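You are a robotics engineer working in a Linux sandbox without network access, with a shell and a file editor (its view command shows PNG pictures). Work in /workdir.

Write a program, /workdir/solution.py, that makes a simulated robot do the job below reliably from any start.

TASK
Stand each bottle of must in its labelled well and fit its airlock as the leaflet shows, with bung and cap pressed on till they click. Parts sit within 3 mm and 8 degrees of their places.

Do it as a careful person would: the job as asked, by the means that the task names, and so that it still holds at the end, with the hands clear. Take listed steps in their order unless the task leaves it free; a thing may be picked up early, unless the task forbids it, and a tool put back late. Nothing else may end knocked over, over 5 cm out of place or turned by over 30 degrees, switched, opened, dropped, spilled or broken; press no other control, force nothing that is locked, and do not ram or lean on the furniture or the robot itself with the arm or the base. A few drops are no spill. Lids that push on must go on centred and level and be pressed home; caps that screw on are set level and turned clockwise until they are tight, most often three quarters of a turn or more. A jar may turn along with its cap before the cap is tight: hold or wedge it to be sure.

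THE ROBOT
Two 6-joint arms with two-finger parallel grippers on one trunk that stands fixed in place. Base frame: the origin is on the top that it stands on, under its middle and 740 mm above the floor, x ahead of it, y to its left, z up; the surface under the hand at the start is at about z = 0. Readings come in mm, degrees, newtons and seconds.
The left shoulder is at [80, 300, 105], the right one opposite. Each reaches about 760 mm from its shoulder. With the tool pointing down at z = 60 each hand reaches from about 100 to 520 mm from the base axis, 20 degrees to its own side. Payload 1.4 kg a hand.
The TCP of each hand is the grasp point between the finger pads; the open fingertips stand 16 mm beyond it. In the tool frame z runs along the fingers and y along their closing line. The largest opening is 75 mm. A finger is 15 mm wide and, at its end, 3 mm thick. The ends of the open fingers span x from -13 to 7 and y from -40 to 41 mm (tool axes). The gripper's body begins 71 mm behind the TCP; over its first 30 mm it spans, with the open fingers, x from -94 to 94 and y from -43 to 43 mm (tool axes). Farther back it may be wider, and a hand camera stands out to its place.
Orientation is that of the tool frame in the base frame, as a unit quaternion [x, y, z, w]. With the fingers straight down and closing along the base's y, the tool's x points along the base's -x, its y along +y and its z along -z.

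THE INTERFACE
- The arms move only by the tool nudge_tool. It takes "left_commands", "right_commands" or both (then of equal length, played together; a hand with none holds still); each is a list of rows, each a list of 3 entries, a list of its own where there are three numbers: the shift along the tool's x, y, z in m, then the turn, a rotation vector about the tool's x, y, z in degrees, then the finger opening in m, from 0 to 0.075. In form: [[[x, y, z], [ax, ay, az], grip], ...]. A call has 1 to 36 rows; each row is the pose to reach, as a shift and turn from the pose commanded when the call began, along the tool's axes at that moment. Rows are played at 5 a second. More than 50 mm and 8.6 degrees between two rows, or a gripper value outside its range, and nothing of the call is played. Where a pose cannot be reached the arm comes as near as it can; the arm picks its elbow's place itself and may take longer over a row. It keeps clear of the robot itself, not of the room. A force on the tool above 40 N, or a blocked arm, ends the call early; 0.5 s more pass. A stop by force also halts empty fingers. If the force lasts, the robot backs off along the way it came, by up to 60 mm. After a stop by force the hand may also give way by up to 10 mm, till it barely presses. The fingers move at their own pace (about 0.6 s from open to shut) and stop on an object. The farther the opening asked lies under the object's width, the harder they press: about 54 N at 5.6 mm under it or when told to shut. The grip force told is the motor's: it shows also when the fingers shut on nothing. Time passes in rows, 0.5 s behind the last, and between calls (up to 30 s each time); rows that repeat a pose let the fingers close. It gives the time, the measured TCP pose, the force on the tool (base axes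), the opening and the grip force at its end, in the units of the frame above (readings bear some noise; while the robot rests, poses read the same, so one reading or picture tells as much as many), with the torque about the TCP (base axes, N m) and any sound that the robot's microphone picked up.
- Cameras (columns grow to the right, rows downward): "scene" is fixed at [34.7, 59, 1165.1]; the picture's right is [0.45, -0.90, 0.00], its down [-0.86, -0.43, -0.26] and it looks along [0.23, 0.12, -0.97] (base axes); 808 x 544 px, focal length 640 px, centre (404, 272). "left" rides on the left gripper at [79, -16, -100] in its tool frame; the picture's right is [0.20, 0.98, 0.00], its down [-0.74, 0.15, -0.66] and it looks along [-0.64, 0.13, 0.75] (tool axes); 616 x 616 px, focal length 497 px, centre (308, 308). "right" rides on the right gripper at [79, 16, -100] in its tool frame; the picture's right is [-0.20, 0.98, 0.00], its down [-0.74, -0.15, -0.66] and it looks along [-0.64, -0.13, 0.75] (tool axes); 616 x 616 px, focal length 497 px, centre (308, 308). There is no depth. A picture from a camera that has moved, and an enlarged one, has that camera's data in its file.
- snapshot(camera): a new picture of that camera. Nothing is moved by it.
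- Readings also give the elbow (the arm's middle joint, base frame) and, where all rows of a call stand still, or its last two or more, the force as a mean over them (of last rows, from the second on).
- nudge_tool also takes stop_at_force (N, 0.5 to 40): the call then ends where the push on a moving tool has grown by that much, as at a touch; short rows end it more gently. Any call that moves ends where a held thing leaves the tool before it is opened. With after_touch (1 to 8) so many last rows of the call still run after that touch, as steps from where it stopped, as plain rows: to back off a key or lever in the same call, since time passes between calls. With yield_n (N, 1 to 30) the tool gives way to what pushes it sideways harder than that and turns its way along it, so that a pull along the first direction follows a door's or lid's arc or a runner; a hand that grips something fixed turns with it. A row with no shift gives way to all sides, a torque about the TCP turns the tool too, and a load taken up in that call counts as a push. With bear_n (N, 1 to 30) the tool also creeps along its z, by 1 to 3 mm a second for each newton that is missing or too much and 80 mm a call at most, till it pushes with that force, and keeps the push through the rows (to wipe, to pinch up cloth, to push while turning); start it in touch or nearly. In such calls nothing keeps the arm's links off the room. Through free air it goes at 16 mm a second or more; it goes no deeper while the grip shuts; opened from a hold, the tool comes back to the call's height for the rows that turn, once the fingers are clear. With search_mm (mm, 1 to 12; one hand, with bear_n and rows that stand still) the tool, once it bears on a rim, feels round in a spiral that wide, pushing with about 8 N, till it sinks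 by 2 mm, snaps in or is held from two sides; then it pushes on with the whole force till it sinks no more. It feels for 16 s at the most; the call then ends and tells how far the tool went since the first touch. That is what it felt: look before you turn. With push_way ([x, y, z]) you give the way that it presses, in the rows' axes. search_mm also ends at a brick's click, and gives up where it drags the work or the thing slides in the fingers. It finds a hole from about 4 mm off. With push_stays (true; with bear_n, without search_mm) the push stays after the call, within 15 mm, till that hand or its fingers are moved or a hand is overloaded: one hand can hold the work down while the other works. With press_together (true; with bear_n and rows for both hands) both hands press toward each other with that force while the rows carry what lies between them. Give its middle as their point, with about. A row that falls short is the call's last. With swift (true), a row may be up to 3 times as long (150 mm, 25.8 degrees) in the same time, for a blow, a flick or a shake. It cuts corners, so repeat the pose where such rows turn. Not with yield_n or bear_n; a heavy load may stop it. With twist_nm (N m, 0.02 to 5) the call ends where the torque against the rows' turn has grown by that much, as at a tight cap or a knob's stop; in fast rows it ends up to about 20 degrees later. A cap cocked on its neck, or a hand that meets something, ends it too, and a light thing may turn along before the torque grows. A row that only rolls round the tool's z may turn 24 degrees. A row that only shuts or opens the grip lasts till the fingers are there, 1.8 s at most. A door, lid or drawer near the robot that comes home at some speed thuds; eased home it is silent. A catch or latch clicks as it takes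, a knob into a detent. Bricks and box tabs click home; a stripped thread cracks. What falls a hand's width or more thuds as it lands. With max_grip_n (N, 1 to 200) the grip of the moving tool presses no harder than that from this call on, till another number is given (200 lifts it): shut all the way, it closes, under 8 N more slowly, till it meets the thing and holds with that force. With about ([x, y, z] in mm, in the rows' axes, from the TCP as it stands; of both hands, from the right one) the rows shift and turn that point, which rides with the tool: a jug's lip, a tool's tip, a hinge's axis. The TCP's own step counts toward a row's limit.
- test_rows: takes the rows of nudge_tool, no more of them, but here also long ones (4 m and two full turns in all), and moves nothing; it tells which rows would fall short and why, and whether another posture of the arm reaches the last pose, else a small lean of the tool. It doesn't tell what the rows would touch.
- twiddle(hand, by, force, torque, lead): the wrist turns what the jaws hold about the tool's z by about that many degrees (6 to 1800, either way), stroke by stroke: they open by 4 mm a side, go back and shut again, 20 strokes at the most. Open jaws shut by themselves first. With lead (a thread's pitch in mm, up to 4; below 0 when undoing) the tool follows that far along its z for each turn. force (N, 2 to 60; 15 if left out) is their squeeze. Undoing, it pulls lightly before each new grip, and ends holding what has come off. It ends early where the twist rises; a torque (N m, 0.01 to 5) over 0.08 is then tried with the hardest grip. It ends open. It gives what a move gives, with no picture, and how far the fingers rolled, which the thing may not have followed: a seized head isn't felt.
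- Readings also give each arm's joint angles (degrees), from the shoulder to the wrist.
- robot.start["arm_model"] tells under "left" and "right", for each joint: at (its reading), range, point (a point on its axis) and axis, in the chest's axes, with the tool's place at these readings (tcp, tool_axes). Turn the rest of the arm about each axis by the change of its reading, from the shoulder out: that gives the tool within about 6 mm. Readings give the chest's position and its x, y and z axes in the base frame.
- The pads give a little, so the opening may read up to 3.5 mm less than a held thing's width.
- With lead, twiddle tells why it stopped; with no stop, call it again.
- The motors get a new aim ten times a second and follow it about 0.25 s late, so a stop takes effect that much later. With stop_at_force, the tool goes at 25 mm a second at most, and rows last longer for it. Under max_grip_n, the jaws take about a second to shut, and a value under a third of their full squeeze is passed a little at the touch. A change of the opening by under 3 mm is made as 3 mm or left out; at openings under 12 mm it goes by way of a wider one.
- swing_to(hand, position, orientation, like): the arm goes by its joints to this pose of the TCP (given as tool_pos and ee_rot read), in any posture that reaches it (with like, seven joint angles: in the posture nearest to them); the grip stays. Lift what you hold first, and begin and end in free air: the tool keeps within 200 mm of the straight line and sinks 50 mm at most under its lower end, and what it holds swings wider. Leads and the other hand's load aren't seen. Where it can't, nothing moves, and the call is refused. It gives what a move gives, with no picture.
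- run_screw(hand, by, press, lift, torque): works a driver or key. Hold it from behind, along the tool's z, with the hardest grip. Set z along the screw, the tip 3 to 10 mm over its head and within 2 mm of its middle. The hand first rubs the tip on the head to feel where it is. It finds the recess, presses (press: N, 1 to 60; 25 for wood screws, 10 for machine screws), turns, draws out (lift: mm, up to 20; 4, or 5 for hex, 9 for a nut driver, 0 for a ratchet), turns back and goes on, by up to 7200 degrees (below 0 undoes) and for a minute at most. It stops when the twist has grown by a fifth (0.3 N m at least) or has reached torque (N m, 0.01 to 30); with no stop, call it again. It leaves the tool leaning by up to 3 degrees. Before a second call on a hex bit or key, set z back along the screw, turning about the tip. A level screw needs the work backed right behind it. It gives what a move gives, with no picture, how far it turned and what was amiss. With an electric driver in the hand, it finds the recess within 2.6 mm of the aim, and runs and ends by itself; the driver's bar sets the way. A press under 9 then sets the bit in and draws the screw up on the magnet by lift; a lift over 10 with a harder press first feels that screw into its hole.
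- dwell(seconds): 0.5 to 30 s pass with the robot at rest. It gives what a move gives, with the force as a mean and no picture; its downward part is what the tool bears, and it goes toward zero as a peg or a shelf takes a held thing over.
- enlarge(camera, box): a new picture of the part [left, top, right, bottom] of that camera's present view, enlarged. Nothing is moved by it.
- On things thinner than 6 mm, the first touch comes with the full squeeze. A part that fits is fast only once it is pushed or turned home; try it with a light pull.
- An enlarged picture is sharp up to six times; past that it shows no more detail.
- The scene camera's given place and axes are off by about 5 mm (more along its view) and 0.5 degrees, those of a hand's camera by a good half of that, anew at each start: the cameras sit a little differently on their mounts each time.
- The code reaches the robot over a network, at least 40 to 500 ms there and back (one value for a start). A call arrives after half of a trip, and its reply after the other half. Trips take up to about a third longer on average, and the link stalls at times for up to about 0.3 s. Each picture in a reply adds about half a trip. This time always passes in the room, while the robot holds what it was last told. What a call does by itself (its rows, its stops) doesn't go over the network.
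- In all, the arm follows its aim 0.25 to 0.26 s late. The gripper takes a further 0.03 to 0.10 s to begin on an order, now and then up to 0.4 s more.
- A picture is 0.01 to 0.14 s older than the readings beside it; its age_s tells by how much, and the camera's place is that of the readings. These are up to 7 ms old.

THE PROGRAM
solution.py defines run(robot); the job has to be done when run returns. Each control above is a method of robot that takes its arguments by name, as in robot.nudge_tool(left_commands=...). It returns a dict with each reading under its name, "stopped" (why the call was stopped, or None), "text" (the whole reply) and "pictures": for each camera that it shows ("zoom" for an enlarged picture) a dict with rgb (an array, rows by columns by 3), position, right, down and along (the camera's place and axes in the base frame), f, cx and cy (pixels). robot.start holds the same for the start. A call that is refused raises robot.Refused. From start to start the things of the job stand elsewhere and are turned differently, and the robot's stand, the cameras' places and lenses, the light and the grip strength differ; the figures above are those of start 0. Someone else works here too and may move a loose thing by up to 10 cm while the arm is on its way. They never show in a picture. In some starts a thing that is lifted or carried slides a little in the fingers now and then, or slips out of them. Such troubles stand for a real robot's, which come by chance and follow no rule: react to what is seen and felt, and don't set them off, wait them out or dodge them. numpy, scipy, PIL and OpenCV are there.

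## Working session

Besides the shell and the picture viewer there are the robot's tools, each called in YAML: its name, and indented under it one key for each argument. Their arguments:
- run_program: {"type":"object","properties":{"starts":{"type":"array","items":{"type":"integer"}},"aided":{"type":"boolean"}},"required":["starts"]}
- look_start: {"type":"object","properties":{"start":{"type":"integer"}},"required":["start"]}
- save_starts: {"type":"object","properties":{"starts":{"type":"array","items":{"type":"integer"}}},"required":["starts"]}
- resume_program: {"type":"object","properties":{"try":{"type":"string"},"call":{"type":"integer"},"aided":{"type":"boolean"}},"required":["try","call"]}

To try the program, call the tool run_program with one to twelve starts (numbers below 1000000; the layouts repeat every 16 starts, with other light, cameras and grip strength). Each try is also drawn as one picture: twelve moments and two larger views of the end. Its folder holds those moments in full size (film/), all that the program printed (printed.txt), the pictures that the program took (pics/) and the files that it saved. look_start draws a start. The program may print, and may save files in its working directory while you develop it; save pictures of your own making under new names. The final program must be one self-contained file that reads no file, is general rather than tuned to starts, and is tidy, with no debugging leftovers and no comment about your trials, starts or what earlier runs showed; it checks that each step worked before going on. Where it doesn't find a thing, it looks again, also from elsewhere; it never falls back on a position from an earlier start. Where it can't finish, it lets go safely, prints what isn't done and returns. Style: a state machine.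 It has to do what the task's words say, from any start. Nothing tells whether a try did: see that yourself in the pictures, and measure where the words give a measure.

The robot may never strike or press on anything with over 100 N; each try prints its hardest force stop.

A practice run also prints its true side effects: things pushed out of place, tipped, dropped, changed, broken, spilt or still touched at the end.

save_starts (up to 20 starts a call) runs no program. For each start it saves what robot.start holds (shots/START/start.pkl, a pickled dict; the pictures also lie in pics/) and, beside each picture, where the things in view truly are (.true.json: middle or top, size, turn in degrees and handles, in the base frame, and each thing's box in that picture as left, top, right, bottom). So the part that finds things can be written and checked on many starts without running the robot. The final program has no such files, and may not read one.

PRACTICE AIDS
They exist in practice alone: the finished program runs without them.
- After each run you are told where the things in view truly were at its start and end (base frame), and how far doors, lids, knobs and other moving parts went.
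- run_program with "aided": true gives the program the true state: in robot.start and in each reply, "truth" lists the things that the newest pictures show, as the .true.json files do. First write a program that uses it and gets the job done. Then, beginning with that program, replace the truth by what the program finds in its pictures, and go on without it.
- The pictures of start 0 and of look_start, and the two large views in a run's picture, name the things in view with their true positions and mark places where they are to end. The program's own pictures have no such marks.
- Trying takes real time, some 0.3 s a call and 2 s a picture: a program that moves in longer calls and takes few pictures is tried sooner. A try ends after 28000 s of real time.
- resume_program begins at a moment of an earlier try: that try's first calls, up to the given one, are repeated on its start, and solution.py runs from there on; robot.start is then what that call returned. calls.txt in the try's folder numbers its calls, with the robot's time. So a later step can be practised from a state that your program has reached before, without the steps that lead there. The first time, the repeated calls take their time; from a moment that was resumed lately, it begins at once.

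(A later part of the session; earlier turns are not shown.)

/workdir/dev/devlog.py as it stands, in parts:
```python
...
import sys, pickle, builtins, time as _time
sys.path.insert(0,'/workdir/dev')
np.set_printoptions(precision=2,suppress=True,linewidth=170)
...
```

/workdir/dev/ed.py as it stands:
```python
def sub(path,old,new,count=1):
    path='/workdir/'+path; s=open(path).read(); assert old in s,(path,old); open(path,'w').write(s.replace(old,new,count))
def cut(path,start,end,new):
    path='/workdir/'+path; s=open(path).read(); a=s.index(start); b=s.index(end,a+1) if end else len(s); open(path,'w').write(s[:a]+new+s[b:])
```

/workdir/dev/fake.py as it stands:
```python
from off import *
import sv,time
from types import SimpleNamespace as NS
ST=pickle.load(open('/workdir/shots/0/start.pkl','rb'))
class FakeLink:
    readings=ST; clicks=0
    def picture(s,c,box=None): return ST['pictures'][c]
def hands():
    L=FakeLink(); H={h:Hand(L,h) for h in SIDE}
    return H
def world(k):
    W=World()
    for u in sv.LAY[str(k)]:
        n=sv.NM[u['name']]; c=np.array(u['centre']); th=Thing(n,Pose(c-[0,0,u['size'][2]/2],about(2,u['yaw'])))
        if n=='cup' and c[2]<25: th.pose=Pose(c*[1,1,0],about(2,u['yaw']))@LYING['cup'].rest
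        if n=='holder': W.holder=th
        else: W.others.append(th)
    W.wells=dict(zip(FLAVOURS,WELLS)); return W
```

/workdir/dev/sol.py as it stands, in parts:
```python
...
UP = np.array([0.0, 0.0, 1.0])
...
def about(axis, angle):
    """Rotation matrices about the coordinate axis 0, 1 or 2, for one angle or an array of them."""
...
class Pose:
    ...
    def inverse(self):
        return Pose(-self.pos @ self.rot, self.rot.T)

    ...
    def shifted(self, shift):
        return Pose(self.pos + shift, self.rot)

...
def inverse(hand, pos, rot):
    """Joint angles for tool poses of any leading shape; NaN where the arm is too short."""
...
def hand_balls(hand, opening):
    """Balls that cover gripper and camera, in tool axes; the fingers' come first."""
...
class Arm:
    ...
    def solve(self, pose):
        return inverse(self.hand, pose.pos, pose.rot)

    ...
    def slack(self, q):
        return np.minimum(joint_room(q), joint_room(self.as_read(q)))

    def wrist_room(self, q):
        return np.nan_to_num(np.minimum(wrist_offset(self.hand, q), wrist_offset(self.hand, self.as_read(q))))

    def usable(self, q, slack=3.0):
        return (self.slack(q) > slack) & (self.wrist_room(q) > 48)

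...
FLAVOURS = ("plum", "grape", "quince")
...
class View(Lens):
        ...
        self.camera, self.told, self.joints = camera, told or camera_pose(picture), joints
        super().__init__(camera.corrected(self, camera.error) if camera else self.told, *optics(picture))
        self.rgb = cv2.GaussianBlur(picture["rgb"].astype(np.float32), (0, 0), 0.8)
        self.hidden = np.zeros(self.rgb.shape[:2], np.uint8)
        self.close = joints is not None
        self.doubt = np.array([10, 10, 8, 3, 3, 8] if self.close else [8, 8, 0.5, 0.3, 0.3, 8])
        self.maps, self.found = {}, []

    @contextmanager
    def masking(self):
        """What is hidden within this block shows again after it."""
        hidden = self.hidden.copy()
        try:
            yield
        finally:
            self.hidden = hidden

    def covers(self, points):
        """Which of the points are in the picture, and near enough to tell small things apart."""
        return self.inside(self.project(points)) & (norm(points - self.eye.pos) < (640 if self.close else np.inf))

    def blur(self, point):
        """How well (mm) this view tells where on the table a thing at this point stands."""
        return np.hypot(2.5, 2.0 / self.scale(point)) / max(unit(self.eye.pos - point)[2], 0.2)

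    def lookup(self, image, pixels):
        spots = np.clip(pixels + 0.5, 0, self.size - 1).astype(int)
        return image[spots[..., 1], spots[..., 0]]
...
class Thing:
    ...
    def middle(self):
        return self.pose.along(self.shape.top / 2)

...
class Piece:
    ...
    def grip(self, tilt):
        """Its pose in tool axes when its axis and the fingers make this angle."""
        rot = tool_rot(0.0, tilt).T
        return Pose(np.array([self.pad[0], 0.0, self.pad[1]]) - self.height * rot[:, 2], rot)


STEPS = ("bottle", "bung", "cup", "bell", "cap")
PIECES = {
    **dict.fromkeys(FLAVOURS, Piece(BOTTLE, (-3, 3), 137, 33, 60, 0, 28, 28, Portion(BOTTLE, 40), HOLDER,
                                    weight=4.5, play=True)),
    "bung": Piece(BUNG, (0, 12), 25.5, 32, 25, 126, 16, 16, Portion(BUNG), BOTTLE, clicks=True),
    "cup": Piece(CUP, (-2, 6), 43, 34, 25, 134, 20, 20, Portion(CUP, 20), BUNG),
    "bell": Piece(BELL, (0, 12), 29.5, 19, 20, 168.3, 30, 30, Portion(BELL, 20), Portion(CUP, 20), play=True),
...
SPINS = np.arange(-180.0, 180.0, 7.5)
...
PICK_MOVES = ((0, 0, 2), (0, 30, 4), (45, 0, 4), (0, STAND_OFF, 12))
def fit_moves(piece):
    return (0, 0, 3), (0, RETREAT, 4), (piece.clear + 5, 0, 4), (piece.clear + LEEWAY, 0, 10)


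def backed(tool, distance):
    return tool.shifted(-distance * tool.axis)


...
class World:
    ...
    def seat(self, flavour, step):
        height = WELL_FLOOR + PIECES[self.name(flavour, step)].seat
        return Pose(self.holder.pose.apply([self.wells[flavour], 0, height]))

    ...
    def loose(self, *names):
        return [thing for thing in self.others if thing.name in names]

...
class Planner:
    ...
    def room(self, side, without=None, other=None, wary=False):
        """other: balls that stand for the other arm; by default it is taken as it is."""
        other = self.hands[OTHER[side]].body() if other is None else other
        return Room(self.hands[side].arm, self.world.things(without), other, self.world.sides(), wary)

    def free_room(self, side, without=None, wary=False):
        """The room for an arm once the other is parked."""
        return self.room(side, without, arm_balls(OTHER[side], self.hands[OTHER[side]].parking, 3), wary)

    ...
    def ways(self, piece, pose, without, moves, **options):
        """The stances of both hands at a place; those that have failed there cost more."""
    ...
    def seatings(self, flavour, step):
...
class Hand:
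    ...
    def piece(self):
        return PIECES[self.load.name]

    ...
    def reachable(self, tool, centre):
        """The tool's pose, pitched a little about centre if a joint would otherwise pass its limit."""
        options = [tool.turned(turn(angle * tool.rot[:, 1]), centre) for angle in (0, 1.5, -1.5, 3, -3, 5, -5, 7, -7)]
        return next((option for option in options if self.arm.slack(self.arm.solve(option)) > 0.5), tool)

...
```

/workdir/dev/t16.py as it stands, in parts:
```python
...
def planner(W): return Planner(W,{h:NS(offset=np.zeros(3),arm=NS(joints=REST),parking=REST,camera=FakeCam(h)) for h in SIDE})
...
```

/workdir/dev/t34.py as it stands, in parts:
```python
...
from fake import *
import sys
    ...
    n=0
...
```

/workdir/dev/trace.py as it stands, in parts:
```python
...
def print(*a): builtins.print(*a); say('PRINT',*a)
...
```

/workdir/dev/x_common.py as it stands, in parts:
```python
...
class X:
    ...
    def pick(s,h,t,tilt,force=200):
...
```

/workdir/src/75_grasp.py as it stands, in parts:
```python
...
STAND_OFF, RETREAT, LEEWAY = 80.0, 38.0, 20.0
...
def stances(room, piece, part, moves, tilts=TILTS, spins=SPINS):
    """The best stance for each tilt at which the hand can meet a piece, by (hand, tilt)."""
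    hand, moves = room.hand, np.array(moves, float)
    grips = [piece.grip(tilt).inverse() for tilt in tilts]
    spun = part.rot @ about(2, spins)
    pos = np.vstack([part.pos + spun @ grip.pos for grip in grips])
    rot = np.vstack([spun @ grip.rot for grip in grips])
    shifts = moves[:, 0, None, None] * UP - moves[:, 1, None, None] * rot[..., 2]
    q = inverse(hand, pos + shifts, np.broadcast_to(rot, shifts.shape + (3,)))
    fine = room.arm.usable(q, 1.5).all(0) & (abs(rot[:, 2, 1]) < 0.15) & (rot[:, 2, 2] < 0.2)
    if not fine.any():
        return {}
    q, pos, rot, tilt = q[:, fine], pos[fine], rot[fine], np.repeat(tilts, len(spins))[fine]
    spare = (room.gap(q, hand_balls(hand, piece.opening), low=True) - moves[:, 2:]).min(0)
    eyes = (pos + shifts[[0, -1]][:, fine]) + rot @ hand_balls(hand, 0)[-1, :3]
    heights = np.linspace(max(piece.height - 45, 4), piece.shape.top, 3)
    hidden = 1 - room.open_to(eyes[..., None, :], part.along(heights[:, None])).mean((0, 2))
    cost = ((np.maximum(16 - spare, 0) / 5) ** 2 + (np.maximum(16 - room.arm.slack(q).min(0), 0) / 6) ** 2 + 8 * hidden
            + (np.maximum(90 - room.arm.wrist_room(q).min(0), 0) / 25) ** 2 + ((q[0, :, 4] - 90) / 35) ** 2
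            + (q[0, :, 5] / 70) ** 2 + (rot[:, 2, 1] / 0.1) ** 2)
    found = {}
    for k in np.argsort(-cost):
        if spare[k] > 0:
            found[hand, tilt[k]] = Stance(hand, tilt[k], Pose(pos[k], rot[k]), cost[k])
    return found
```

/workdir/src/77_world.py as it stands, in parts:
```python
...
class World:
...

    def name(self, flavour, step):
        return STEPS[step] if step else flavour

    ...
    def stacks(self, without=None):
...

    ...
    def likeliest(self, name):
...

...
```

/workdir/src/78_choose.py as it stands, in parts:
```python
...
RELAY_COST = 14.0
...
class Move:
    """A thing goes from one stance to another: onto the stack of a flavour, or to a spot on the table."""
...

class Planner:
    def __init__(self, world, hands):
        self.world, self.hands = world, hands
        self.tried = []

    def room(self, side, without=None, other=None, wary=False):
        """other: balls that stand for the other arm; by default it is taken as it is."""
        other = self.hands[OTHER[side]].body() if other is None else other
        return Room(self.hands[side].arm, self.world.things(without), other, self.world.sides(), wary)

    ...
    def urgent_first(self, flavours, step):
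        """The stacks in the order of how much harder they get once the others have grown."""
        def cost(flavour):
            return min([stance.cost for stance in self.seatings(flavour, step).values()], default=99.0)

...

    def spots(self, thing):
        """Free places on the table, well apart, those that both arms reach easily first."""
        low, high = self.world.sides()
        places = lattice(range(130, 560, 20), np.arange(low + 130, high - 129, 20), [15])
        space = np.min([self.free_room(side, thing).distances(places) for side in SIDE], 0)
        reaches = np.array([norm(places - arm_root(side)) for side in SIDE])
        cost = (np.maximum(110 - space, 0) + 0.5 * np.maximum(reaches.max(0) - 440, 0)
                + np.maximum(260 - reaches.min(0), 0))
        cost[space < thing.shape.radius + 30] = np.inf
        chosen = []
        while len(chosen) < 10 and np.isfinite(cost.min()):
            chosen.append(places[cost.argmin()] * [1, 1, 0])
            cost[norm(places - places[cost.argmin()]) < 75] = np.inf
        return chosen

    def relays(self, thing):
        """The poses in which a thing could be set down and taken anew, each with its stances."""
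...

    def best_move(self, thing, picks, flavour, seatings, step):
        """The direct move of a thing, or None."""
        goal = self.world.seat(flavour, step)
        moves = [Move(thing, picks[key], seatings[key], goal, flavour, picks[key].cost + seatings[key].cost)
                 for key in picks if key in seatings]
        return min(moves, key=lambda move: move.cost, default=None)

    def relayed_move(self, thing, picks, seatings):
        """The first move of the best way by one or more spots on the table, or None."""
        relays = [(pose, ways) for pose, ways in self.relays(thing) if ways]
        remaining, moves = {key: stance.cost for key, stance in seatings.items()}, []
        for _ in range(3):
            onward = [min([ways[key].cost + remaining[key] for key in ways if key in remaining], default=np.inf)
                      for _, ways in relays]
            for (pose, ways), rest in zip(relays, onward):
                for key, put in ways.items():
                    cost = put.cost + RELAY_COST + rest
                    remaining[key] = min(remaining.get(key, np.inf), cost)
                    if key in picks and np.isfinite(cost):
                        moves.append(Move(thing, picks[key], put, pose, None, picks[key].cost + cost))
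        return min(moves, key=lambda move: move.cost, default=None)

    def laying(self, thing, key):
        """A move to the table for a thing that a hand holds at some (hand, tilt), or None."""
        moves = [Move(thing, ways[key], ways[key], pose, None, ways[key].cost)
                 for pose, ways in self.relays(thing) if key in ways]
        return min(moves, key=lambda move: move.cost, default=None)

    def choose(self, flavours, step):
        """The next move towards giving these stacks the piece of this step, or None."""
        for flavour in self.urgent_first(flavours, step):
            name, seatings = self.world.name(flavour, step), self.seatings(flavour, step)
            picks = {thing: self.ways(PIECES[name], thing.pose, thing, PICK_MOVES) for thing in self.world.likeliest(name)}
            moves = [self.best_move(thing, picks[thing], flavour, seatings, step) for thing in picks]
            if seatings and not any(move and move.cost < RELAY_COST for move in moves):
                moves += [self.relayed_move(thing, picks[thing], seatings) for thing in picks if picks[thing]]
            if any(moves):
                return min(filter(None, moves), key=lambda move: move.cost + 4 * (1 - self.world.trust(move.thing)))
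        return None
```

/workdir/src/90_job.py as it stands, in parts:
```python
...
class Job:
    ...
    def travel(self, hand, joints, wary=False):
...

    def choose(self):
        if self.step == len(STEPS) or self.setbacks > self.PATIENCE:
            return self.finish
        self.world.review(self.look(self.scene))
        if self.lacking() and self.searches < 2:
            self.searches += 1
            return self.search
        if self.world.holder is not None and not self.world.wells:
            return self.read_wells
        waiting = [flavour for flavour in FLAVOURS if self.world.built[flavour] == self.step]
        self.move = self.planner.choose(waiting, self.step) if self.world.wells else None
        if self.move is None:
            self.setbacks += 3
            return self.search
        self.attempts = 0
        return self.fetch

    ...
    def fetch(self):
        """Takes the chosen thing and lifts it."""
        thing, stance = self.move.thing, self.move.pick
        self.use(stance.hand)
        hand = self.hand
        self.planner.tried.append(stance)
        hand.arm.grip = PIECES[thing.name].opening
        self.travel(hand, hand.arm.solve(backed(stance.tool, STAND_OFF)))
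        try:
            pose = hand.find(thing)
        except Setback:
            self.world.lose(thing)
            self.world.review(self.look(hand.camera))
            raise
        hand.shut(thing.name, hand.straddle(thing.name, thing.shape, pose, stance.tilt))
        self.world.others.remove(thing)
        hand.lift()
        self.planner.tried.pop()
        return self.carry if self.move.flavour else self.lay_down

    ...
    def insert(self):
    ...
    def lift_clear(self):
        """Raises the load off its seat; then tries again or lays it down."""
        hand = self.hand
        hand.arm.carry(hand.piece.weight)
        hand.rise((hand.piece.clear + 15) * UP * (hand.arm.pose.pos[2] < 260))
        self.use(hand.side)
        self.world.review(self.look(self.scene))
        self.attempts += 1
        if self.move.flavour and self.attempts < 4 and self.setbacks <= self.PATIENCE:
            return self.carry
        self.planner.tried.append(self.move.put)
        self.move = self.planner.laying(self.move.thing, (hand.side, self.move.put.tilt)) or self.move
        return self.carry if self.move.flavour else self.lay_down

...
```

```bash
cd /workdir; export OMP_NUM_THREADS=1 OPENBLAS_NUM_THREADS=1
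cat > dev/t35.py <<'E'
from fake import *
import sys
H=hands(); W=world(15); P=Planner(W,H); W.others=[t for t in W.others if t.name not in FLAVOURS]
W.built={f:3 for f in FLAVOURS}; piece=PIECES['bell']; part=W.seat('plum',3)
for z in ([0,0,0,0,0,0],[.5,.5,.5,-5,-3,-6],[.5,-.5,.5,6,2,6]):
  H['left'].arm.zero[:]=z; room=P.free_room('left','plum'); arm=room.arm; print(z)
  for tilt in (21,28,31.5,35,38.5,42,49):
    g=piece.grip(tilt).inverse(); best=[]
    for spin in SPINS:
        tool=Pose(part.pos,about(2,spin))@g
        q=np.array([arm.solve(backed(tool.shifted(u*UP),b)) for u,b,_ in fit_moves(piece)])
        if np.isnan(q).any(): continue
        gap=room.gap(q,hand_balls('left',piece.opening),True)
        best.append((min(arm.slack(q).min(),(arm.wrist_room(q).min()-48)/5,gap.min()/2),spin,arm.slack(q).round(),arm.wrist_room(q).round(),gap.round(),q[0].round(),q[3].round()))
    print('  ',tilt,*max(best,key=lambda b:b[0])[1:])
E
python3 dev/t35.py
```

```text
[0, 0, 0, 0, 0, 0]
   21 7.5 [ 3. -6. -4. -8.] [131. 118. 131. 131.] [43. 41. 45. 44.] [ -8. -30. 104.  85.  90.  -1.] [ -8. -24.  88.  96.  90.  -1.]
   28 7.5 [ 7. -1.  1. -2.] [109.  92. 109. 109.] [43. 44. 50. 51.] [ -8. -37. 108.  81.  90.  -1.] [ -8. -30.  92.  90.  90.  -1.]
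   31.5 7.5 [10.  1.  3.  1.] [99. 79. 99. 99.] [44. 46. 54. 54.] [ -9. -40. 110.  78.  89.  -1.] [ -9. -34.  95.  87.  89.  -1.]
   35 7.5 [12.  4.  6.  3.] [88. 66. 88. 88.] [43. 45. 54. 57.] [ -9. -44. 113.  76.  89.  -1.] [ -9. -37.  97.  85.  89.  -1.]
   38.5 0.0 [14.  4.  8.  5.] [79. 57. 79. 79.] [39. 43. 52. 56.] [-16. -46. 115.  74.  80. -13.] [-16. -39.  99.  83.  80. -13.]
   42 22.5 [14.  1.  8.  6.] [74. 53. 74. 74.] [42. 56. 65. 74.] [  9. -48. 116.  74. 110.  24.] [  9. -41. 101.  82. 110.  24.]
   49 0.0 [19.  3. 15. 12.] [52. 29. 52. 52.] [33. 31. 51. 59.] [-25. -56. 121.  69.  71. -17.] [-25. -49. 107.  76.  71. -17.]
[0.5, 0.5, 0.5, -5, -3, -6]
   21 7.5 [ 1. -7. -6. -9.] [131. 118. 131. 131.] [43. 41. 45. 44.] [ -8. -30. 104.  85.  90.  -1.] [ -8. -24.  88.  96.  90.  -1.]
   28 7.5 [ 6. -2. -0. -3.] [109.  92. 109. 109.] [43. 44. 50. 51.] [ -8. -37. 108.  81.  90.  -1.] [ -8. -30.  92.  90.  90.  -1.]
   31.5 7.5 [ 9.  0.  2. -1.] [99. 79. 99. 99.] [44. 46. 54. 54.] [ -9. -40. 110.  78.  89.  -1.] [ -9. -34.  95.  87.  89.  -1.]
   35 7.5 [11.  3.  5.  2.] [88. 66. 88. 88.] [43. 45. 54. 57.] [ -9. -44. 113.  76.  89.  -1.] [ -9. -37.  97.  85.  89.  -1.]
   38.5 0.0 [14.  4.  8.  5.] [79. 57. 79. 79.] [39. 43. 52. 56.] [-16. -46. 115.  74.  80. -13.] [-16. -39.  99.  83.  80. -13.]
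   42 22.5 [13.  1.  7.  4.] [74. 53. 74. 74.] [42. 56. 65. 74.] [  9. -48. 116.  74. 110.  24.] [  9. -41. 101.  82. 110.  24.]
   49 0.0 [19.  3. 15. 12.] [52. 29. 52. 52.] [33. 31. 51. 59.] [-25. -56. 121.  69.  71. -17.] [-25. -49. 107.  76.  71. -17.]
[0.5, -0.5, 0.5, 6, 2, 6]
   21 7.5 [ 3. -6. -4. -8.] [114. 100. 114. 114.] [43. 41. 45. 44.] [ -8. -30. 104.  85.  90.  -1.] [ -8. -24.  88.  96.  90.  -1.]
   28 7.5 [ 7. -1.  1. -2.] [91. 73. 91. 91.] [43. 44. 50. 51.] [ -8. -37. 108.  81.  90.  -1.] [ -8. -30.  92.  90.  90.  -1.]
   31.5 7.5 [10.  1.  3.  1.] [80. 60. 80. 80.] [44. 46. 54. 54.] [ -9. -40. 110.  78.  89.  -1.] [ -9. -34.  95.  87.  89.  -1.]
   35 0.0 [11.  2.  5.  3.] [71. 51. 71. 71.] [41. 44. 52. 55.] [-14. -43. 112.  77.  82. -12.] [-14. -36.  97.  85.  82. -12.]
   38.5 0.0 [13.  1.  8.  5.] [61. 41. 61. 61.] [39. 43. 52. 56.] [-16. -46. 115.  74.  80. -13.] [-16. -39.  99.  83.  80. -13.]
   42 0.0 [14. -4.  9.  7.] [52. 33. 52. 52.] [37. 42. 53. 57.] [-18. -50. 117.  72.  78. -14.] [-18. -43. 102.  80.  78. -14.]
   49 45.0 [-14. -35. -20. -23.] [84. 90. 84. 84.] [35. 44. 64. 75.] [ 34. -38. 114.  92. 138.  74.] [ 34. -33.  99. 101. 138.  74.]
```

```bash
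cd /workdir; export OMP_NUM_THREADS=1 OPENBLAS_NUM_THREADS=1; cat > /tmp/e.py <<'E'
import sys; sys.path.insert(0,'/workdir/dev')
from ed import *
p='src/75_grasp.py'
sub(p,'''    fine = room.arm.usable(q, 1.5).all(0) & (abs(rot[:, 2, 1]) < 0.15) & (rot[:, 2, 2] < 0.2)
    if not fine.any():
        return {}
    q, pos, rot, tilt = q[:, fine], pos[fine], rot[fine], np.repeat(tilts, len(spins))[fine]
''','''    slack, wrist = room.arm.slack(q), room.arm.wrist_room(q).min(0)
    fine = (slack[0] > 1.5) & (slack.min(0) > -2.5) & (wrist > 34) & (abs(rot[:, 2, 1]) < 0.15) & (rot[:, 2, 2] < 0.2)
    if not fine.any():
        return {}
    q, pos, rot, tilt = q[:, fine], pos[fine], rot[fine], np.repeat(tilts, len(spins))[fine]
    slack, wrist = slack.min(0)[fine], wrist[fine]
''')
sub(p,'''    cost = ((np.maximum(16 - spare, 0) / 5) ** 2 + (np.maximum(16 - room.arm.slack(q).min(0), 0) / 6) ** 2 + 8 * hidden
            + (np.maximum(90 - room.arm.wrist_room(q).min(0), 0) / 25) ** 2 + ((q[0, :, 4] - 90) / 35) ** 2
            + (q[0, :, 5] / 70) ** 2 + (rot[:, 2, 1] / 0.1) ** 2)
''','''    cost = ((np.maximum(16 - spare, 0) / 5) ** 2 + (np.maximum(16 - slack, 0) / 6) ** 2 + 8 * hidden
            + (np.maximum(90 - wrist, 0) / 25) ** 2 + 15 * ((slack < 1.5) | (wrist < 48))
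            + ((q[0, :, 4] - 90) / 35) ** 2 + (q[0, :, 5] / 70) ** 2 + (rot[:, 2, 1] / 0.1) ** 2)
''')
p='src/90_job.py'
sub(p,'''        self.travel(hand, hand.arm.solve(backed(stance.tool, STAND_OFF)))
''','''        tool = backed(stance.tool, STAND_OFF)
        self.travel(hand, hand.arm.solve(hand.reachable(tool, tool.pos)))
''')
E
python3 /tmp/e.py; python3 dev/build.py; (python3 dev/t34.py 2 8 9 10 11 12 13 14 15 | tail -1 & python3 dev/t34.py 5 15 15 15 15 8 8 3 3; wait)
echo "DUMP=True" > dev/x6.py; python3 dev/build.py devlog.py trace.py x6.py
```

```text
15 [ 4. -2.  3.] [ 6.  3. -4.] plL28:1 grL63:14* grL35:0 quL42:1 buL28:3 buL35:0 buL28:0 cuL35:4 cuR49:2 cuL112:22* cuR77:7 beL35:7 beL35:6 beR42:2 caL35:7 caR49:6 caR49:27 18s
15 [-5.  5.  3.] [ 4. -3. -4.] plL28:1 grL63:14* grL35:0 quL42:1 buL35:2 buL35:0 buL28:0 cuL35:3 cuR49:3 cuL112:22* cuR77:7 beL35:6 beL42:7 beR42:2 caL35:7 caR49:7 caR49:27 17s
15 [-3. -3. -6.] [ 6.  3. -6.] plL28:1 grL56:13 quL42:1 buL35:2 buL35:0 buL28:0 cuL35:3 cuR49:2 cuL112:22* cuR77:7 beL35:6 beL42:6 beR42:2 caL35:6 caR49:6 caR49:27 15s
15 [ 5. -3.  3.] [-3. -3.  6.] plL28:1 grL63:14* grL35:0 quL42:1 buL28:2 buL35:0 buL28:0 cuL35:4 cuR49:3 cuL112:22* cuR84:7 beL35:7 beL35:6 beR42:2 caL35:7 caL42:6 STUCK {'plum': 5, 'grape': 5, 'quince': 4} 15s
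8 [ 6. -2.  5.] [-4. -2.  4.] quL21:1 plR56:5 grL35:0 buL35:0 buR28:3 buL-42:27* buL35:0 cuR35:0 cuR35:1 cuR-56:26* cuL56:9 beL42:1 beR35:0 beR35:0 caR35:0 caR35:0 caR35:1 16s
8 [6. 3. 4.] [4. 4. 3.] quL21:1 plR56:5 grL35:0 buL35:0 buR28:3 buL-42:27* buL35:0 cuR35:0 cuR28:1 cuR-56:26* cuL56:8 beR35:0 beR35:0 beL35:0 caR35:0 caR35:0 caL42:2 16s
3 [-4. -5. -6.] [-4. -4.  5.] quR35:0 grR35:0 plL35:0 buL35:0 buL35:0 buR7:19* buR35:0 cuR35:0 cuR35:0 cuR35:1 beR42:1 beR42:2 beR35:1 caR35:0 caR21:14* caL35:0 caR35:0 17s
15 [6. 2. 6.] [ 3.  5. -5.] plL28:2 grL63:14* grL28:0 quL42:1 buL28:3 buL35:1 buL28:0 cuL28:5 cuR49:2 cuL112:22* cuR77:7 beL35:24 beL35:7 beR42:2 caL28:24 caR49:6 caR49:27 23s
3 [3. 3. 3.] [ 5. -5.  6.] quR35:0 grR28:0 plL35:0 buL35:0 buL35:0 buR14:14 cuR35:0 cuR35:0 cuR35:0 beR35:0 beR42:1 beR35:0 caR35:0 caR35:0 caR28:13 14s
```

```bash
cd /workdir; export OMP_NUM_THREADS=1 OPENBLAS_NUM_THREADS=1
cat > dev/t35.py <<'E'
from fake import *
H=hands(); W=world(15); P=Planner(W,H)
print([(t.name,t.middle[:2].round().tolist()) for t in W.others])
W.others=[t for t in W.others if t.name in('cap','rack','leaflet')]; W.built={f:4 for f in FLAVOURS}
for t in W.loose('cap'):
    S=P.ways(PIECES['cap'],t.pose,t,PICK_MOVES); print(t.middle,*['%s%d:%.0f'%(h[0],t,s.cost) for (h,t),s in sorted(S.items())])
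for f in FLAVOURS:
    S=P.seatings(f,4); print(f,*['%s%d:%.0f'%(h[0],t,s.cost) for (h,t),s in sorted(S.items())])
E
python3 dev/t35.py
```

```text
[('cup', [443.0, 157.0]), ('bell', [400.0, 291.0]), ('grape', [427.0, 806.0]), ('cup', [413.0, 53.0]), ('bell', [143.0, 21.0]), ('quince', [434.0, 673.0]), ('cup', [228.0, -146.0]), ('bell', [308.0, -21.0]), ('bung', [279.0, 781.0]), ('cap', [214.0, -7.0]), ('bung', [217.0, 745.0]), ('cap', [629.0, 56.0]), ('bung', [129.0, 483.0]), ('cap', [348.0, 186.0]), ('rack', [421.0, 10.0]), ('leaflet', [703.0, 400.0]), ('plum', [352.0, 527.0])]
[214.  -7.  12.] l-28:10 l-21:4 l-14:2 l-7:1 l0:1 l7:0 l14:0 l21:0 l28:0 l35:1 l42:4 r-35:4 r-28:2 r-21:2 r-14:1 r-7:1 r0:0 r7:0 r14:0 r21:0 r28:0 r35:0 r42:1 r49:2
[629.  56.  12.] r49:25
[348. 186.  12.] l-35:7 l-28:2 l-21:2 l-14:1 l-7:1 l0:0 l7:0 l14:0 l21:1 l28:1 l35:2 l42:2 l49:5 r-28:28 r28:3 r35:0 r42:1 r49:2
plum l28:23 l35:5 l42:21 r63:12 r70:10 r77:21
grape l28:10 l35:5 l42:3 l49:6 l56:29 r49:4 r56:4 r63:7 r70:10 r77:21
quince l21:22 l28:4 l35:5 l42:5 l49:6 l56:13 l63:10 l70:15 l77:23 r35:1 r42:1 r49:2 r56:4 r63:7 r70:10 r77:14 r84:19 r91:24
```

View /workdir/shots/15/pics/000_scene.png

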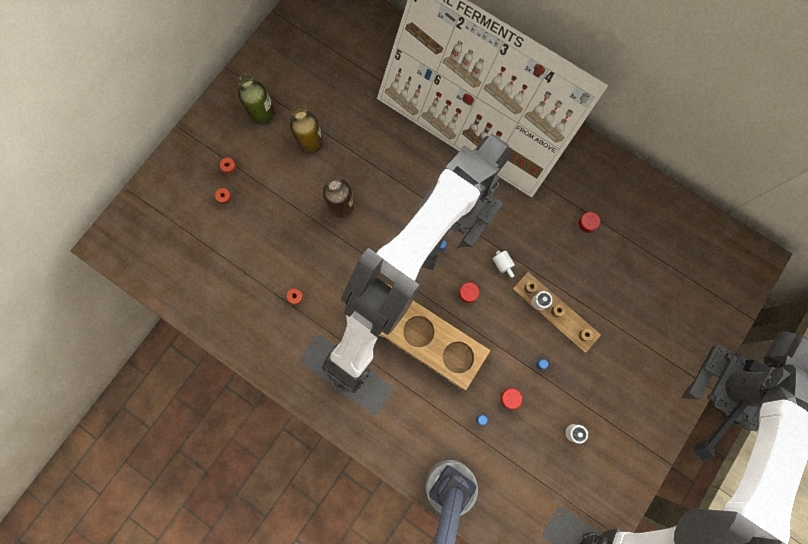

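```bash
cd /workdir; export OMP_NUM_THREADS=1 OPENBLAS_NUM_THREADS=1; cat > /tmp/e.py <<'E'
import sys; sys.path.insert(0,'/workdir/dev')
from ed import *
p='src/77_world.py'
sub(p,'''    def name(self, flavour, step):
''','''    @contextmanager
    def grown(self, flavours, height):
        """Within this block these stacks count as built up to so many pieces."""
        built = self.built
        self.built = {**built, **dict.fromkeys(flavours, height)}
        try:
            yield
        finally:
            self.built = built

    def name(self, flavour, step):
''')
p='src/78_choose.py'
cut(p,'''        def cost(flavour):
            return min([stance''','''    def spots(self''','''        losses = {}
        for flavour in flavours:
            now = least_cost(self.seatings(flavour, step))
            with self.world.grown(set(flavours) - {flavour}, step + 1):
                losses[flavour] = least_cost(self.seatings(flavour, step)) - now + 0.1 * now
        return sorted(flavours, key=losses.get, reverse=True)

''')
sub(p,'''class Planner:
''','''def least_cost(ways):
    return min([stance.cost for stance in ways.values()], default=99.0)


def cheapest(moves):
    return min(moves, key=lambda move: move.cost, default=None)


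class Planner:
''')
sub(p,'''        moves = [Move(thing, picks[key], seatings[key], goal, flavour, picks[key].cost + seatings[key].cost)
                 for key in picks if key in seatings]
        return min(moves, key=lambda move: move.cost, default=None)
''','''        return cheapest(Move(thing, picks[key], seatings[key], goal, flavour, picks[key].cost + seatings[key].cost)
                        for key in picks if key in seatings)
''')
sub(p,'''                        moves.append(Move(thing, picks[key], put, pose, None, picks[key].cost + cost))
        return min(moves, key=lambda move: move.cost, default=None)
''','''                        moves.append(Move(thing, picks[key], put, pose, None, picks[key].cost + cost))
        return cheapest(moves)
''')
cut(p,'''    def laying(self''','''    def choose(self''','''    def laying(self, thing, picks):
        """The best move of a thing to a spot on the table from one of these stances, or None."""
        return cheapest(Move(thing, picks[key], ways[key], pose, None, picks[key].cost + ways[key].cost)
                        for pose, ways in self.relays(thing) for key in picks if key in ways)

    def timely_move(self):
        """A move that brings a piece in before the stacks bar the way to it, or None."""
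        for step, name in list(enumerate(STEPS))[1:]:
            for thing in self.world.likeliest(name):
                picks = self.ways(PIECES[name], thing.pose, thing, PICK_MOVES)
                with self.world.grown(FLAVOURS, step):
                    later = least_cost(self.ways(PIECES[name], thing.pose, thing, PICK_MOVES))
                    move = self.laying(thing, picks) if later > least_cost(picks) + RELAY_COST else None
                if move is not None and move.cost + RELAY_COST < later:
                    return move
        return None

''')
sub(p,'''        for flavour in self.urgent_first(flavours, step):
''','''        move = None if self.world.stacks() else self.timely_move()
        if move is not None:
            return move
        for flavour in self.urgent_first(flavours, step):
''')
p='src/90_job.py'
sub(p,'''self.planner.laying(self.move.thing, (hand.side, self.move.put.tilt))''','''self.planner.laying(self.move.thing, {(hand.side, self.move.pick.tilt): self.move.pick})''')
E
python3 /tmp/e.py; python3 dev/build.py;  (python3 dev/t34.py 1 0 1 2 3 4 5 6 7 > /tmp/a.txt 2>&1 &  python3 dev/t34.py 5 15 15 15 8 9 10 11 12 13 14 > /tmp/b.txt 2>&1; wait); cat /tmp/a.txt /tmp/b.txt | cut -c1-230; python3 dev/build.py devlog.py trace.py x6.py
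```

```text
0 [ 6. -3. -5.] [4. 2. 4.] plL35:0 grL35:0 quL35:0 buL35:0 buL28:1 buL28:1 cuL28:0 cuL42:2 cuR-56:23* cuL56:9 beL42:2 beL35:3 beL56:6 caL35:0 caR42:1 caR7:14* caL35:0 20s
1 [-6. -4.  5.] [-6. -4.  6.] plL35:0 grL35:0 quR42:2 buL42:1 buR35:0 buL28:2 cuL35:1 cuR42:1 cuR35:0 beL35:1 beR35:1 beL35:2 caL42:3 caR35:0 caR42:2 17s
2 [ 5.  3. -6.] [6. 3. 6.] quL35:0 plL35:0 grL35:0 buL28:0 buL28:0 buR49:3 cuL28:0 cuR35:0 cuL42:1 beL35:1 beL35:1 beL35:2 caL35:3 caR42:1 caR28:4 20s
3 [-4. -2.  5.] [ 6.  2. -4.] quR35:0 grR28:0 plR35:0 buL35:0 buL35:0 buR14:15 cuR35:0 cuR35:0 cuR35:0 beR42:2 beR35:0 beR35:0 caR35:2 caR35:0 caR35:0 23s
4 [-6.  5.  5.] [ 3.  3. -4.] quL35:0 grL35:0 plL35:1 buL35:0 buL28:0 buR35:0 cuR35:0 cuR35:0 cuR35:0 beL35:0 beR35:0 beR35:1 caR35:0 caR42:1 caR35:0 24s
5 [-3.  4. -4.] [ 4. -4. -3.] plR56:4 grL35:0 quR28:0 buL35:0 buL35:0 buL35:0 cuR28:0 cuR28:0 cuL56:14 beR35:0 beR35:0 beR35:0 caR35:0 caR35:0 caR35:0 22s
6 [-5. -2. -4.] [ 4.  3. -4.] plL35:1 quR56:4 grL35:0 buL35:0 buL42:1 buL21:3 cuL35:0 cuR42:1 cuR49:4 beL35:0 beL35:1 beR56:7 caL42:3 caR42:1 caL49:5 19s
7 [-6. -4. -6.] [ 4. -3.  3.] beL35:0* grL35:0 plL35:0 quL35:0 buL35:0 buL35:0 buL28:2 cuL35:1 cuR56:6 cuR91:8 beL42:1 beL35:1 beL49:3 caL42:1 caL35:1 caL35:1 23s
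15 [ 4. -2.  3.] [ 6.  3. -4.] caL42:1* plL28:1 grL63:14* grL35:0 quL42:1 buL28:3 buL35:0 buL28:0 cuL35:4 cuR49:2 cuL105:22* cuR77:7 beL35:7 beL35:6 beR42:2 caL35:6 caR49:6 caR42:1 29s
15 [-5.  5.  3.] [ 4. -3. -4.] caL42:4* plL28:1 grL63:14* grL35:0 quL42:1 buL35:2 buL35:0 buL28:0 cuL35:3 cuR49:3 cuL105:22* cuR77:7 beL35:6 beL42:7 beR42:2 caL35:5 caR49:7 caR42:1 29s
15 [-3. -3. -6.] [ 6.  3. -6.] caL42:4* plL28:1 grL56:13 quL42:1 buL35:2 buL35:0 buL28:0 cuL35:3 cuR49:2 cuL105:22* cuR77:7 beL35:6 beL42:6 beR42:2 caL35:6 caR49:6 caR42:1 30s
8 [ 5. -3.  3.] [-3. -3.  6.] quL21:1 plR56:5 grL35:0 buL35:0 buR28:3 buL-42:27* buL35:0 cuR35:0 cuR35:1 cuR-56:26* cuL56:9 beR35:1 beR35:0 beR35:0 caR35:0 caR35:0 caR35:1 24s
9 [ 6. -2.  5.] [-4. -2.  4.] quL35:0 grR56:6 plL35:0 buL35:0 buR35:0 buL28:0 cuL35:1 cuR35:0 cuR42:1 beL42:1 beR42:1 beR35:0 caL35:0 caR35:4 caL49:4 21s
10 [6. 3. 4.] [4. 4. 3.] grL28:4 quL35:0 plL42:1 buL35:0 buR35:0 buL28:0 cuL35:0 cuR42:1 cuL56:5 beL35:0 beL35:1 beL35:1 caL35:0 caR42:1 caL42:6 19s
11 [-4. -5. -6.] [-4. -4.  5.] grL42:1 quR35:0 plL35:0 buL35:0 buL35:0 buR35:1 cuR35:0 cuR35:0 cuR42:4 beR35:0 beL35:0 beR49:2 caR35:0 caR35:0 caR42:3 22s
12 [3. 3. 3.] [ 5. -5.  6.] grL35:0 quL35:0 plL42:1 buL35:0 buL35:0 buL28:0 cuL35:0 cuR35:0 cuL49:5 beR35:0 beR35:1 beL35:0 caR35:0 caR35:0 caR42:1 22s
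13 [ 5. -4. -5.] [-6.  2. -5.] plL35:0 quL35:0 grL35:0 buL28:0 buR35:0 buL21:2 cuL35:0 cuL35:0 cuL49:7 beL35:0 beL35:0 beR42:1 caL35:1 caR35:0 caR42:2 21s
14 [ 5. -3.  5.] [-4. -3.  3.] quR35:0 grR35:0 plL42:1 buR35:0 buR35:1 buL35:0 cuR35:0 cuR35:0 cuR28:1 beR35:0 beR35:0 beR35:1 caR35:0 caR35:0 caL49:8 17s
```

run_program:
  starts: [50,52,59,61]

```text
start 50: the program ran to its end; ended at 1774 s after 951 calls; force stops 0; side effects: airlock body is still touched; picture: runs/034_start50/film.png
truly, at the start (base frame, mm): bottle holder middle [282.0, 137.0, 19.0], turned -85.0 degrees; plum must bottle middle [409.0, 84.0, 71.0], turned -105.0 degrees; airlock cup middle [501.0, -98.0, 40.0], turned -100.0 degrees; airlock bell middle [388.0, 196.0, 17.0], turned -169.0 degrees; grape must bottle middle [505.0, 281.0, 71.0], turned 120.0 degrees; airlock cup middle [425.0, -279.0, 32.0], turned -21.0 degrees; airlock bell middle [199.0, -212.0, 17.0], turned -9.0 degrees; quince must bottle middle [280.0, 513.0, 71.0], turned -130.0 degrees; airlock cup middle [128.0, -182.0, 32.0], turned -85.0 degrees; airlock bell middle [370.0, -92.0, 17.0], turned 77.0 degrees; rubber bung middle [110.0, 136.0, 14.0], turned 142.0 degrees; airlock cap middle [226.0, -56.0, 12.0], turned -53.0 degrees; rubber bung middle [303.0, 363.0, 14.0], turned 87.0 degrees; airlock cap middle [394.0, -383.0, 12.0], turned 117.0 degrees; rubber bung middle [408.0, 284.0, 14.0], turned -107.0 degrees; airlock cap middle [216.0, -345.0, 12.0], turned -65.0 degrees
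truly, at the end (base frame, mm): bottle holder middle [283.0, 137.0, 19.0], turned -85.0 degrees; plum must bottle middle [272.0, 231.0, 81.0], turned -91.0 degrees; airlock cup middle [272.0, 231.0, 176.0], turned -45.0 degrees; airlock bell middle [388.0, 196.0, 17.0], turned -169.0 degrees; grape must bottle middle [272.0, 117.0, 86.0], turned 74.0 degrees; airlock cup middle [290.0, 40.0, 176.0], turned 30.0 degrees; airlock bell middle [199.0, -212.0, 17.0], turned -9.0 degrees; quince must bottle middle [290.0, 40.0, 81.0], turned 145.0 degrees; airlock cup middle [280.0, 140.0, 192.0], turned -73.0 degrees; airlock bell middle [370.0, -92.0, 17.0], turned 77.0 degrees; airlock cap middle [226.0, -56.0, 12.0], turned -53.0 degrees; rubber bung middle [290.0, 40.0, 150.0], turned -60.0 degrees; airlock cap middle [394.0, -383.0, 12.0], turned 117.0 degrees; rubber bung middle [258.0, 92.0, 149.0], turned 150.0 degrees; airlock cap middle [216.0, -345.0, 12.0], turned -65.0 degrees; airlock holder middle [510.0, -128.0, 15.0], turned -79.0 degrees
Setback in fetch: the bung is not to be seen where it should be
Setback in fetch: the left arm was stopped: out of reach
Setback in fetch: the left arm was stopped: out of reach
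Setback in fetch: the left arm was stopped: out of reach
Setback in fetch: the left arm was stopped: out of reach
Setback in fetch: the left arm was stopped: out of reach
Setback in fetch: the left arm was stopped: out of reach
Setback in fetch: the left arm was stopped: out of reach
Setback in fetch: the left arm was stopped: out of reach
Setback in fetch: the left arm was stopped: out of reach
Setback in fetch: the left arm was stopped: out of reach
Setback in fetch: the left arm was stopped: out of reach
Setback in fetch: the left arm was stopped: out of reach
Setback in insert: the cup is not to be seen where it should be
Setback in insert: the bung below is not to be seen where it should be
Setback in insert: the bung below is not to be seen where it should be
Setback in carry: the bung below is not to be seen where it should be
Setback in carry: the bung below is not to be seen where it should be
Setback in carry: the bung below is not to be seen where it should be
Setback in carry: the bung below is not to be seen where it should be
Setback in carry: the bung below is not to be seen where it should be
Setback in carry: the bung below is not to be seen where it should be
Setback in carry: the bung below is not to be seen where it should be
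Setback in carry: the bung below is not to be seen where it should be
Setback in carry: the bung below is not to be seen where it should be
Not done: the plum must lacks: bell, cap; the grape must lacks: cup, bell, cap; the quince must lacks: bell, cap

start 52: the program ran to its end; ended at 1513 s after 873 calls; force stops 0; side effects: none; picture: runs/034_start52/film.png
truly, at the start (base frame, mm): bottle holder middle [297.0, -27.0, 19.0], turned -107.0 degrees; plum must bottle middle [232.0, 211.0, 71.0], turned 97.0 degrees; airlock cup middle [478.0, -113.0, 32.0], turned 59.0 degrees; airlock bell middle [152.0, -125.0, 17.0], turned -94.0 degrees; grape must bottle middle [323.0, 241.0, 71.0], turned 79.0 degrees; airlock cup middle [466.0, -218.0, 32.0], turned 42.0 degrees; airlock bell middle [358.0, -307.0, 17.0], turned 6.0 degrees; quince must bottle middle [438.0, 397.0, 71.0], turned 154.0 degrees; airlock cup middle [173.0, -527.0, 32.0], turned 143.0 degrees; airlock bell middle [193.0, -404.0, 17.0], turned 116.0 degrees; rubber bung middle [474.0, 60.0, 14.0], turned -102.0 degrees; airlock cap middle [330.0, -514.0, 12.0], turned -140.0 degrees; rubber bung middle [286.0, 425.0, 14.0], turned 39.0 degrees; airlock cap middle [271.0, -375.0, 12.0], turned 176.0 degrees; rubber bung middle [528.0, 205.0, 14.0], turned -176.0 degrees; airlock cap middle [407.0, -527.0, 12.0], turned 30.0 degrees
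truly, at the end (base frame, mm): bottle holder middle [298.0, -27.0, 19.0], turned -107.0 degrees; plum must bottle middle [324.0, 64.0, 81.0], turned 82.0 degrees; airlock cup middle [268.0, -119.0, 176.0], turned 68.0 degrees; airlock bell middle [326.0, 64.0, 195.0], turned -61.0 degrees; grape must bottle middle [297.0, -26.0, 81.0], turned 44.0 degrees; airlock cup middle [324.0, 65.0, 176.0], turned 98.0 degrees; quince must bottle middle [269.0, -119.0, 81.0], turned 80.0 degrees; airlock cup middle [297.0, -26.0, 176.0], turned -92.0 degrees; airlock bell middle [299.0, -25.0, 195.0], turned -145.0 degrees; rubber bung middle [297.0, -26.0, 150.0], turned -122.0 degrees; airlock cap middle [268.0, -119.0, 204.0], turned -63.0 degrees; rubber bung middle [324.0, 64.0, 150.0], turned -37.0 degrees; airlock cap middle [297.0, -26.0, 204.0], turned -97.0 degrees; rubber bung middle [269.0, -119.0, 150.0], turned 134.0 degrees; airlock cap middle [324.0, 65.0, 204.0], turned 131.0 degrees
Setback in carry: no free way for the right arm
Setback in fetch: the right arm was stopped: out of reach
All three airlocks are fitted.

start 59: the program ran to its end; ended at 1571 s after 994 calls; force stops 0; side effects: none; picture: runs/034_start59/film.png
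truly, at the start (base frame, mm): bottle holder middle [315.0, 1.0, 19.0], turned -96.0 degrees; plum must bottle middle [485.0, 150.0, 71.0], turned 115.0 degrees; airlock cup middle [142.0, -74.0, 32.0], turned 134.0 degrees; airlock bell middle [365.0, -454.0, 17.0], turned -88.0 degrees; grape must bottle middle [573.0, 339.0, 71.0], turned -170.0 degrees; airlock cup middle [417.0, 62.0, 32.0], turned 98.0 degrees; airlock bell middle [184.0, -224.0, 17.0], turned 95.0 degrees; quince must bottle middle [447.0, -87.0, 71.0], turned 89.0 degrees; airlock cup middle [514.0, -207.0, 32.0], turned 178.0 degrees; airlock bell middle [386.0, -180.0, 17.0], turned 58.0 degrees; rubber bung middle [116.0, 146.0, 14.0], turned -118.0 degrees; airlock cap middle [310.0, -262.0, 12.0], turned 44.0 degrees; rubber bung middle [478.0, 272.0, 14.0], turned -142.0 degrees; rubber bung middle [319.0, 217.0, 14.0], turned -47.0 degrees; airlock cap middle [268.0, -471.0, 12.0], turned 61.0 degrees; airlock holder middle [440.0, -320.0, 15.0], turned -90.0 degrees
truly, at the end (base frame, mm): bottle holder middle [315.0, 1.0, 19.0], turned -96.0 degrees; plum must bottle middle [323.0, 95.0, 81.0], turned 100.0 degrees; airlock cup middle [316.0, 1.0, 176.0], turned 163.0 degrees; grape must bottle middle [316.0, 0.0, 81.0], turned 136.0 degrees; airlock cup middle [322.0, 94.0, 176.0], turned 54.0 degrees; quince must bottle middle [306.0, -95.0, 81.0], turned 99.0 degrees; airlock cup middle [306.0, -96.0, 176.0], turned -151.0 degrees; rubber bung middle [316.0, 0.0, 150.0], turned -146.0 degrees; airlock cap middle [306.0, -96.0, 204.0], turned 84.0 degrees; rubber bung middle [306.0, -95.0, 150.0], turned 161.0 degrees; airlock cap middle [322.0, 94.0, 204.0], turned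 -148.0 degrees; rubber bung middle [323.0, 95.0, 150.0], turned -64.0 degrees; airlock cap middle [316.0, 1.0, 204.0], turned 155.0 degrees; airlock holder middle [440.0, -320.0, 15.0], turned -90.0 degrees
Setback in fetch: that bottle does not hold the grape must
Setback in insert: the cup below is not to be seen where it should be
Setback in insert: the cup below is not to be seen where it should be
Setback in insert: the cup below is not to be seen where it should be
Setback in insert: the cup below is not to be seen where it should be
All three airlocks are fitted.

start 61: the program ran to its end; ended at 1250 s after 647 calls; force stops 0; side effects: none; picture: runs/034_start61/film.png
truly, at the start (base frame, mm): bottle holder middle [295.0, 54.0, 19.0], turned -85.0 degrees; plum must bottle middle [273.0, 397.0, 71.0], turned 60.0 degrees; airlock cup middle [228.0, -206.0, 32.0], turned 74.0 degrees; airlock bell middle [433.0, -438.0, 17.0], turned 47.0 degrees; grape must bottle middle [214.0, 547.0, 71.0], turned 116.0 degrees; airlock cup middle [532.0, 56.0, 32.0], turned 160.0 degrees; airlock bell middle [187.0, -29.0, 17.0], turned 78.0 degrees; quince must bottle middle [496.0, 151.0, 71.0], turned -178.0 degrees; airlock cup middle [160.0, -286.0, 32.0], turned 16.0 degrees; airlock bell middle [230.0, -128.0, 17.0], turned -96.0 degrees; rubber bung middle [447.0, 247.0, 14.0], turned -147.0 degrees; airlock cap middle [344.0, -141.0, 12.0], turned -104.0 degrees; rubber bung middle [396.0, 95.0, 14.0], turned 159.0 degrees; airlock cap middle [508.0, -76.0, 12.0], turned 89.0 degrees; rubber bung middle [181.0, 211.0, 14.0], turned -28.0 degrees; airlock cap middle [227.0, -483.0, 12.0], turned 72.0 degrees
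truly, at the end (base frame, mm): bottle holder middle [295.0, 54.0, 19.0], turned -85.0 degrees; plum must bottle middle [286.0, 149.0, 81.0], turned 10.0 degrees; airlock cup middle [228.0, -206.0, 32.0], turned 74.0 degrees; airlock bell middle [433.0, -438.0, 17.0], turned 47.0 degrees; grape must bottle middle [424.0, 197.0, 29.0], turned 148.0 degrees; airlock cup middle [532.0, 56.0, 32.0], turned 160.0 degrees; airlock bell middle [187.0, -29.0, 17.0], turned 78.0 degrees; quince must bottle middle [303.0, -42.0, 81.0], turned 151.0 degrees; airlock cup middle [160.0, -286.0, 32.0], turned 16.0 degrees; airlock bell middle [230.0, -128.0, 17.0], turned -96.0 degrees; rubber bung middle [286.0, 149.0, 150.0], turned -168.0 degrees; airlock cap middle [344.0, -141.0, 12.0], turned -104.0 degrees; rubber bung middle [460.0, 255.0, 29.0], turned -32.0 degrees; airlock cap middle [508.0, -76.0, 12.0], turned 89.0 degrees; rubber bung middle [303.0, -42.0, 150.0], turned -60.0 degrees; airlock cap middle [227.0, -483.0, 12.0], turned 72.0 degrees
Setback in insert: the bung has not gone in
Setback in insert: the left arm cannot reach along that line
Setback in carry: the grape below is not to be seen where it should be
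Setback in carry: the grape below is not to be seen where it should be
Setback in lay_down: the left arm was stopped: stopped in row 14 (left hand): the held thing left the tool; the commanded pose is now the measured one
Setback in fetch: the bung is not to be seen where it should be
Setback in fetch: the bung is not to be seen where it should be
Setback in fetch: the bung is not to be seen where it should be
Not done: the plum must lacks: cup, bell, cap; the grape must lacks: bung, cup, bell, cap; the quince must lacks: cup, bell, cap
```

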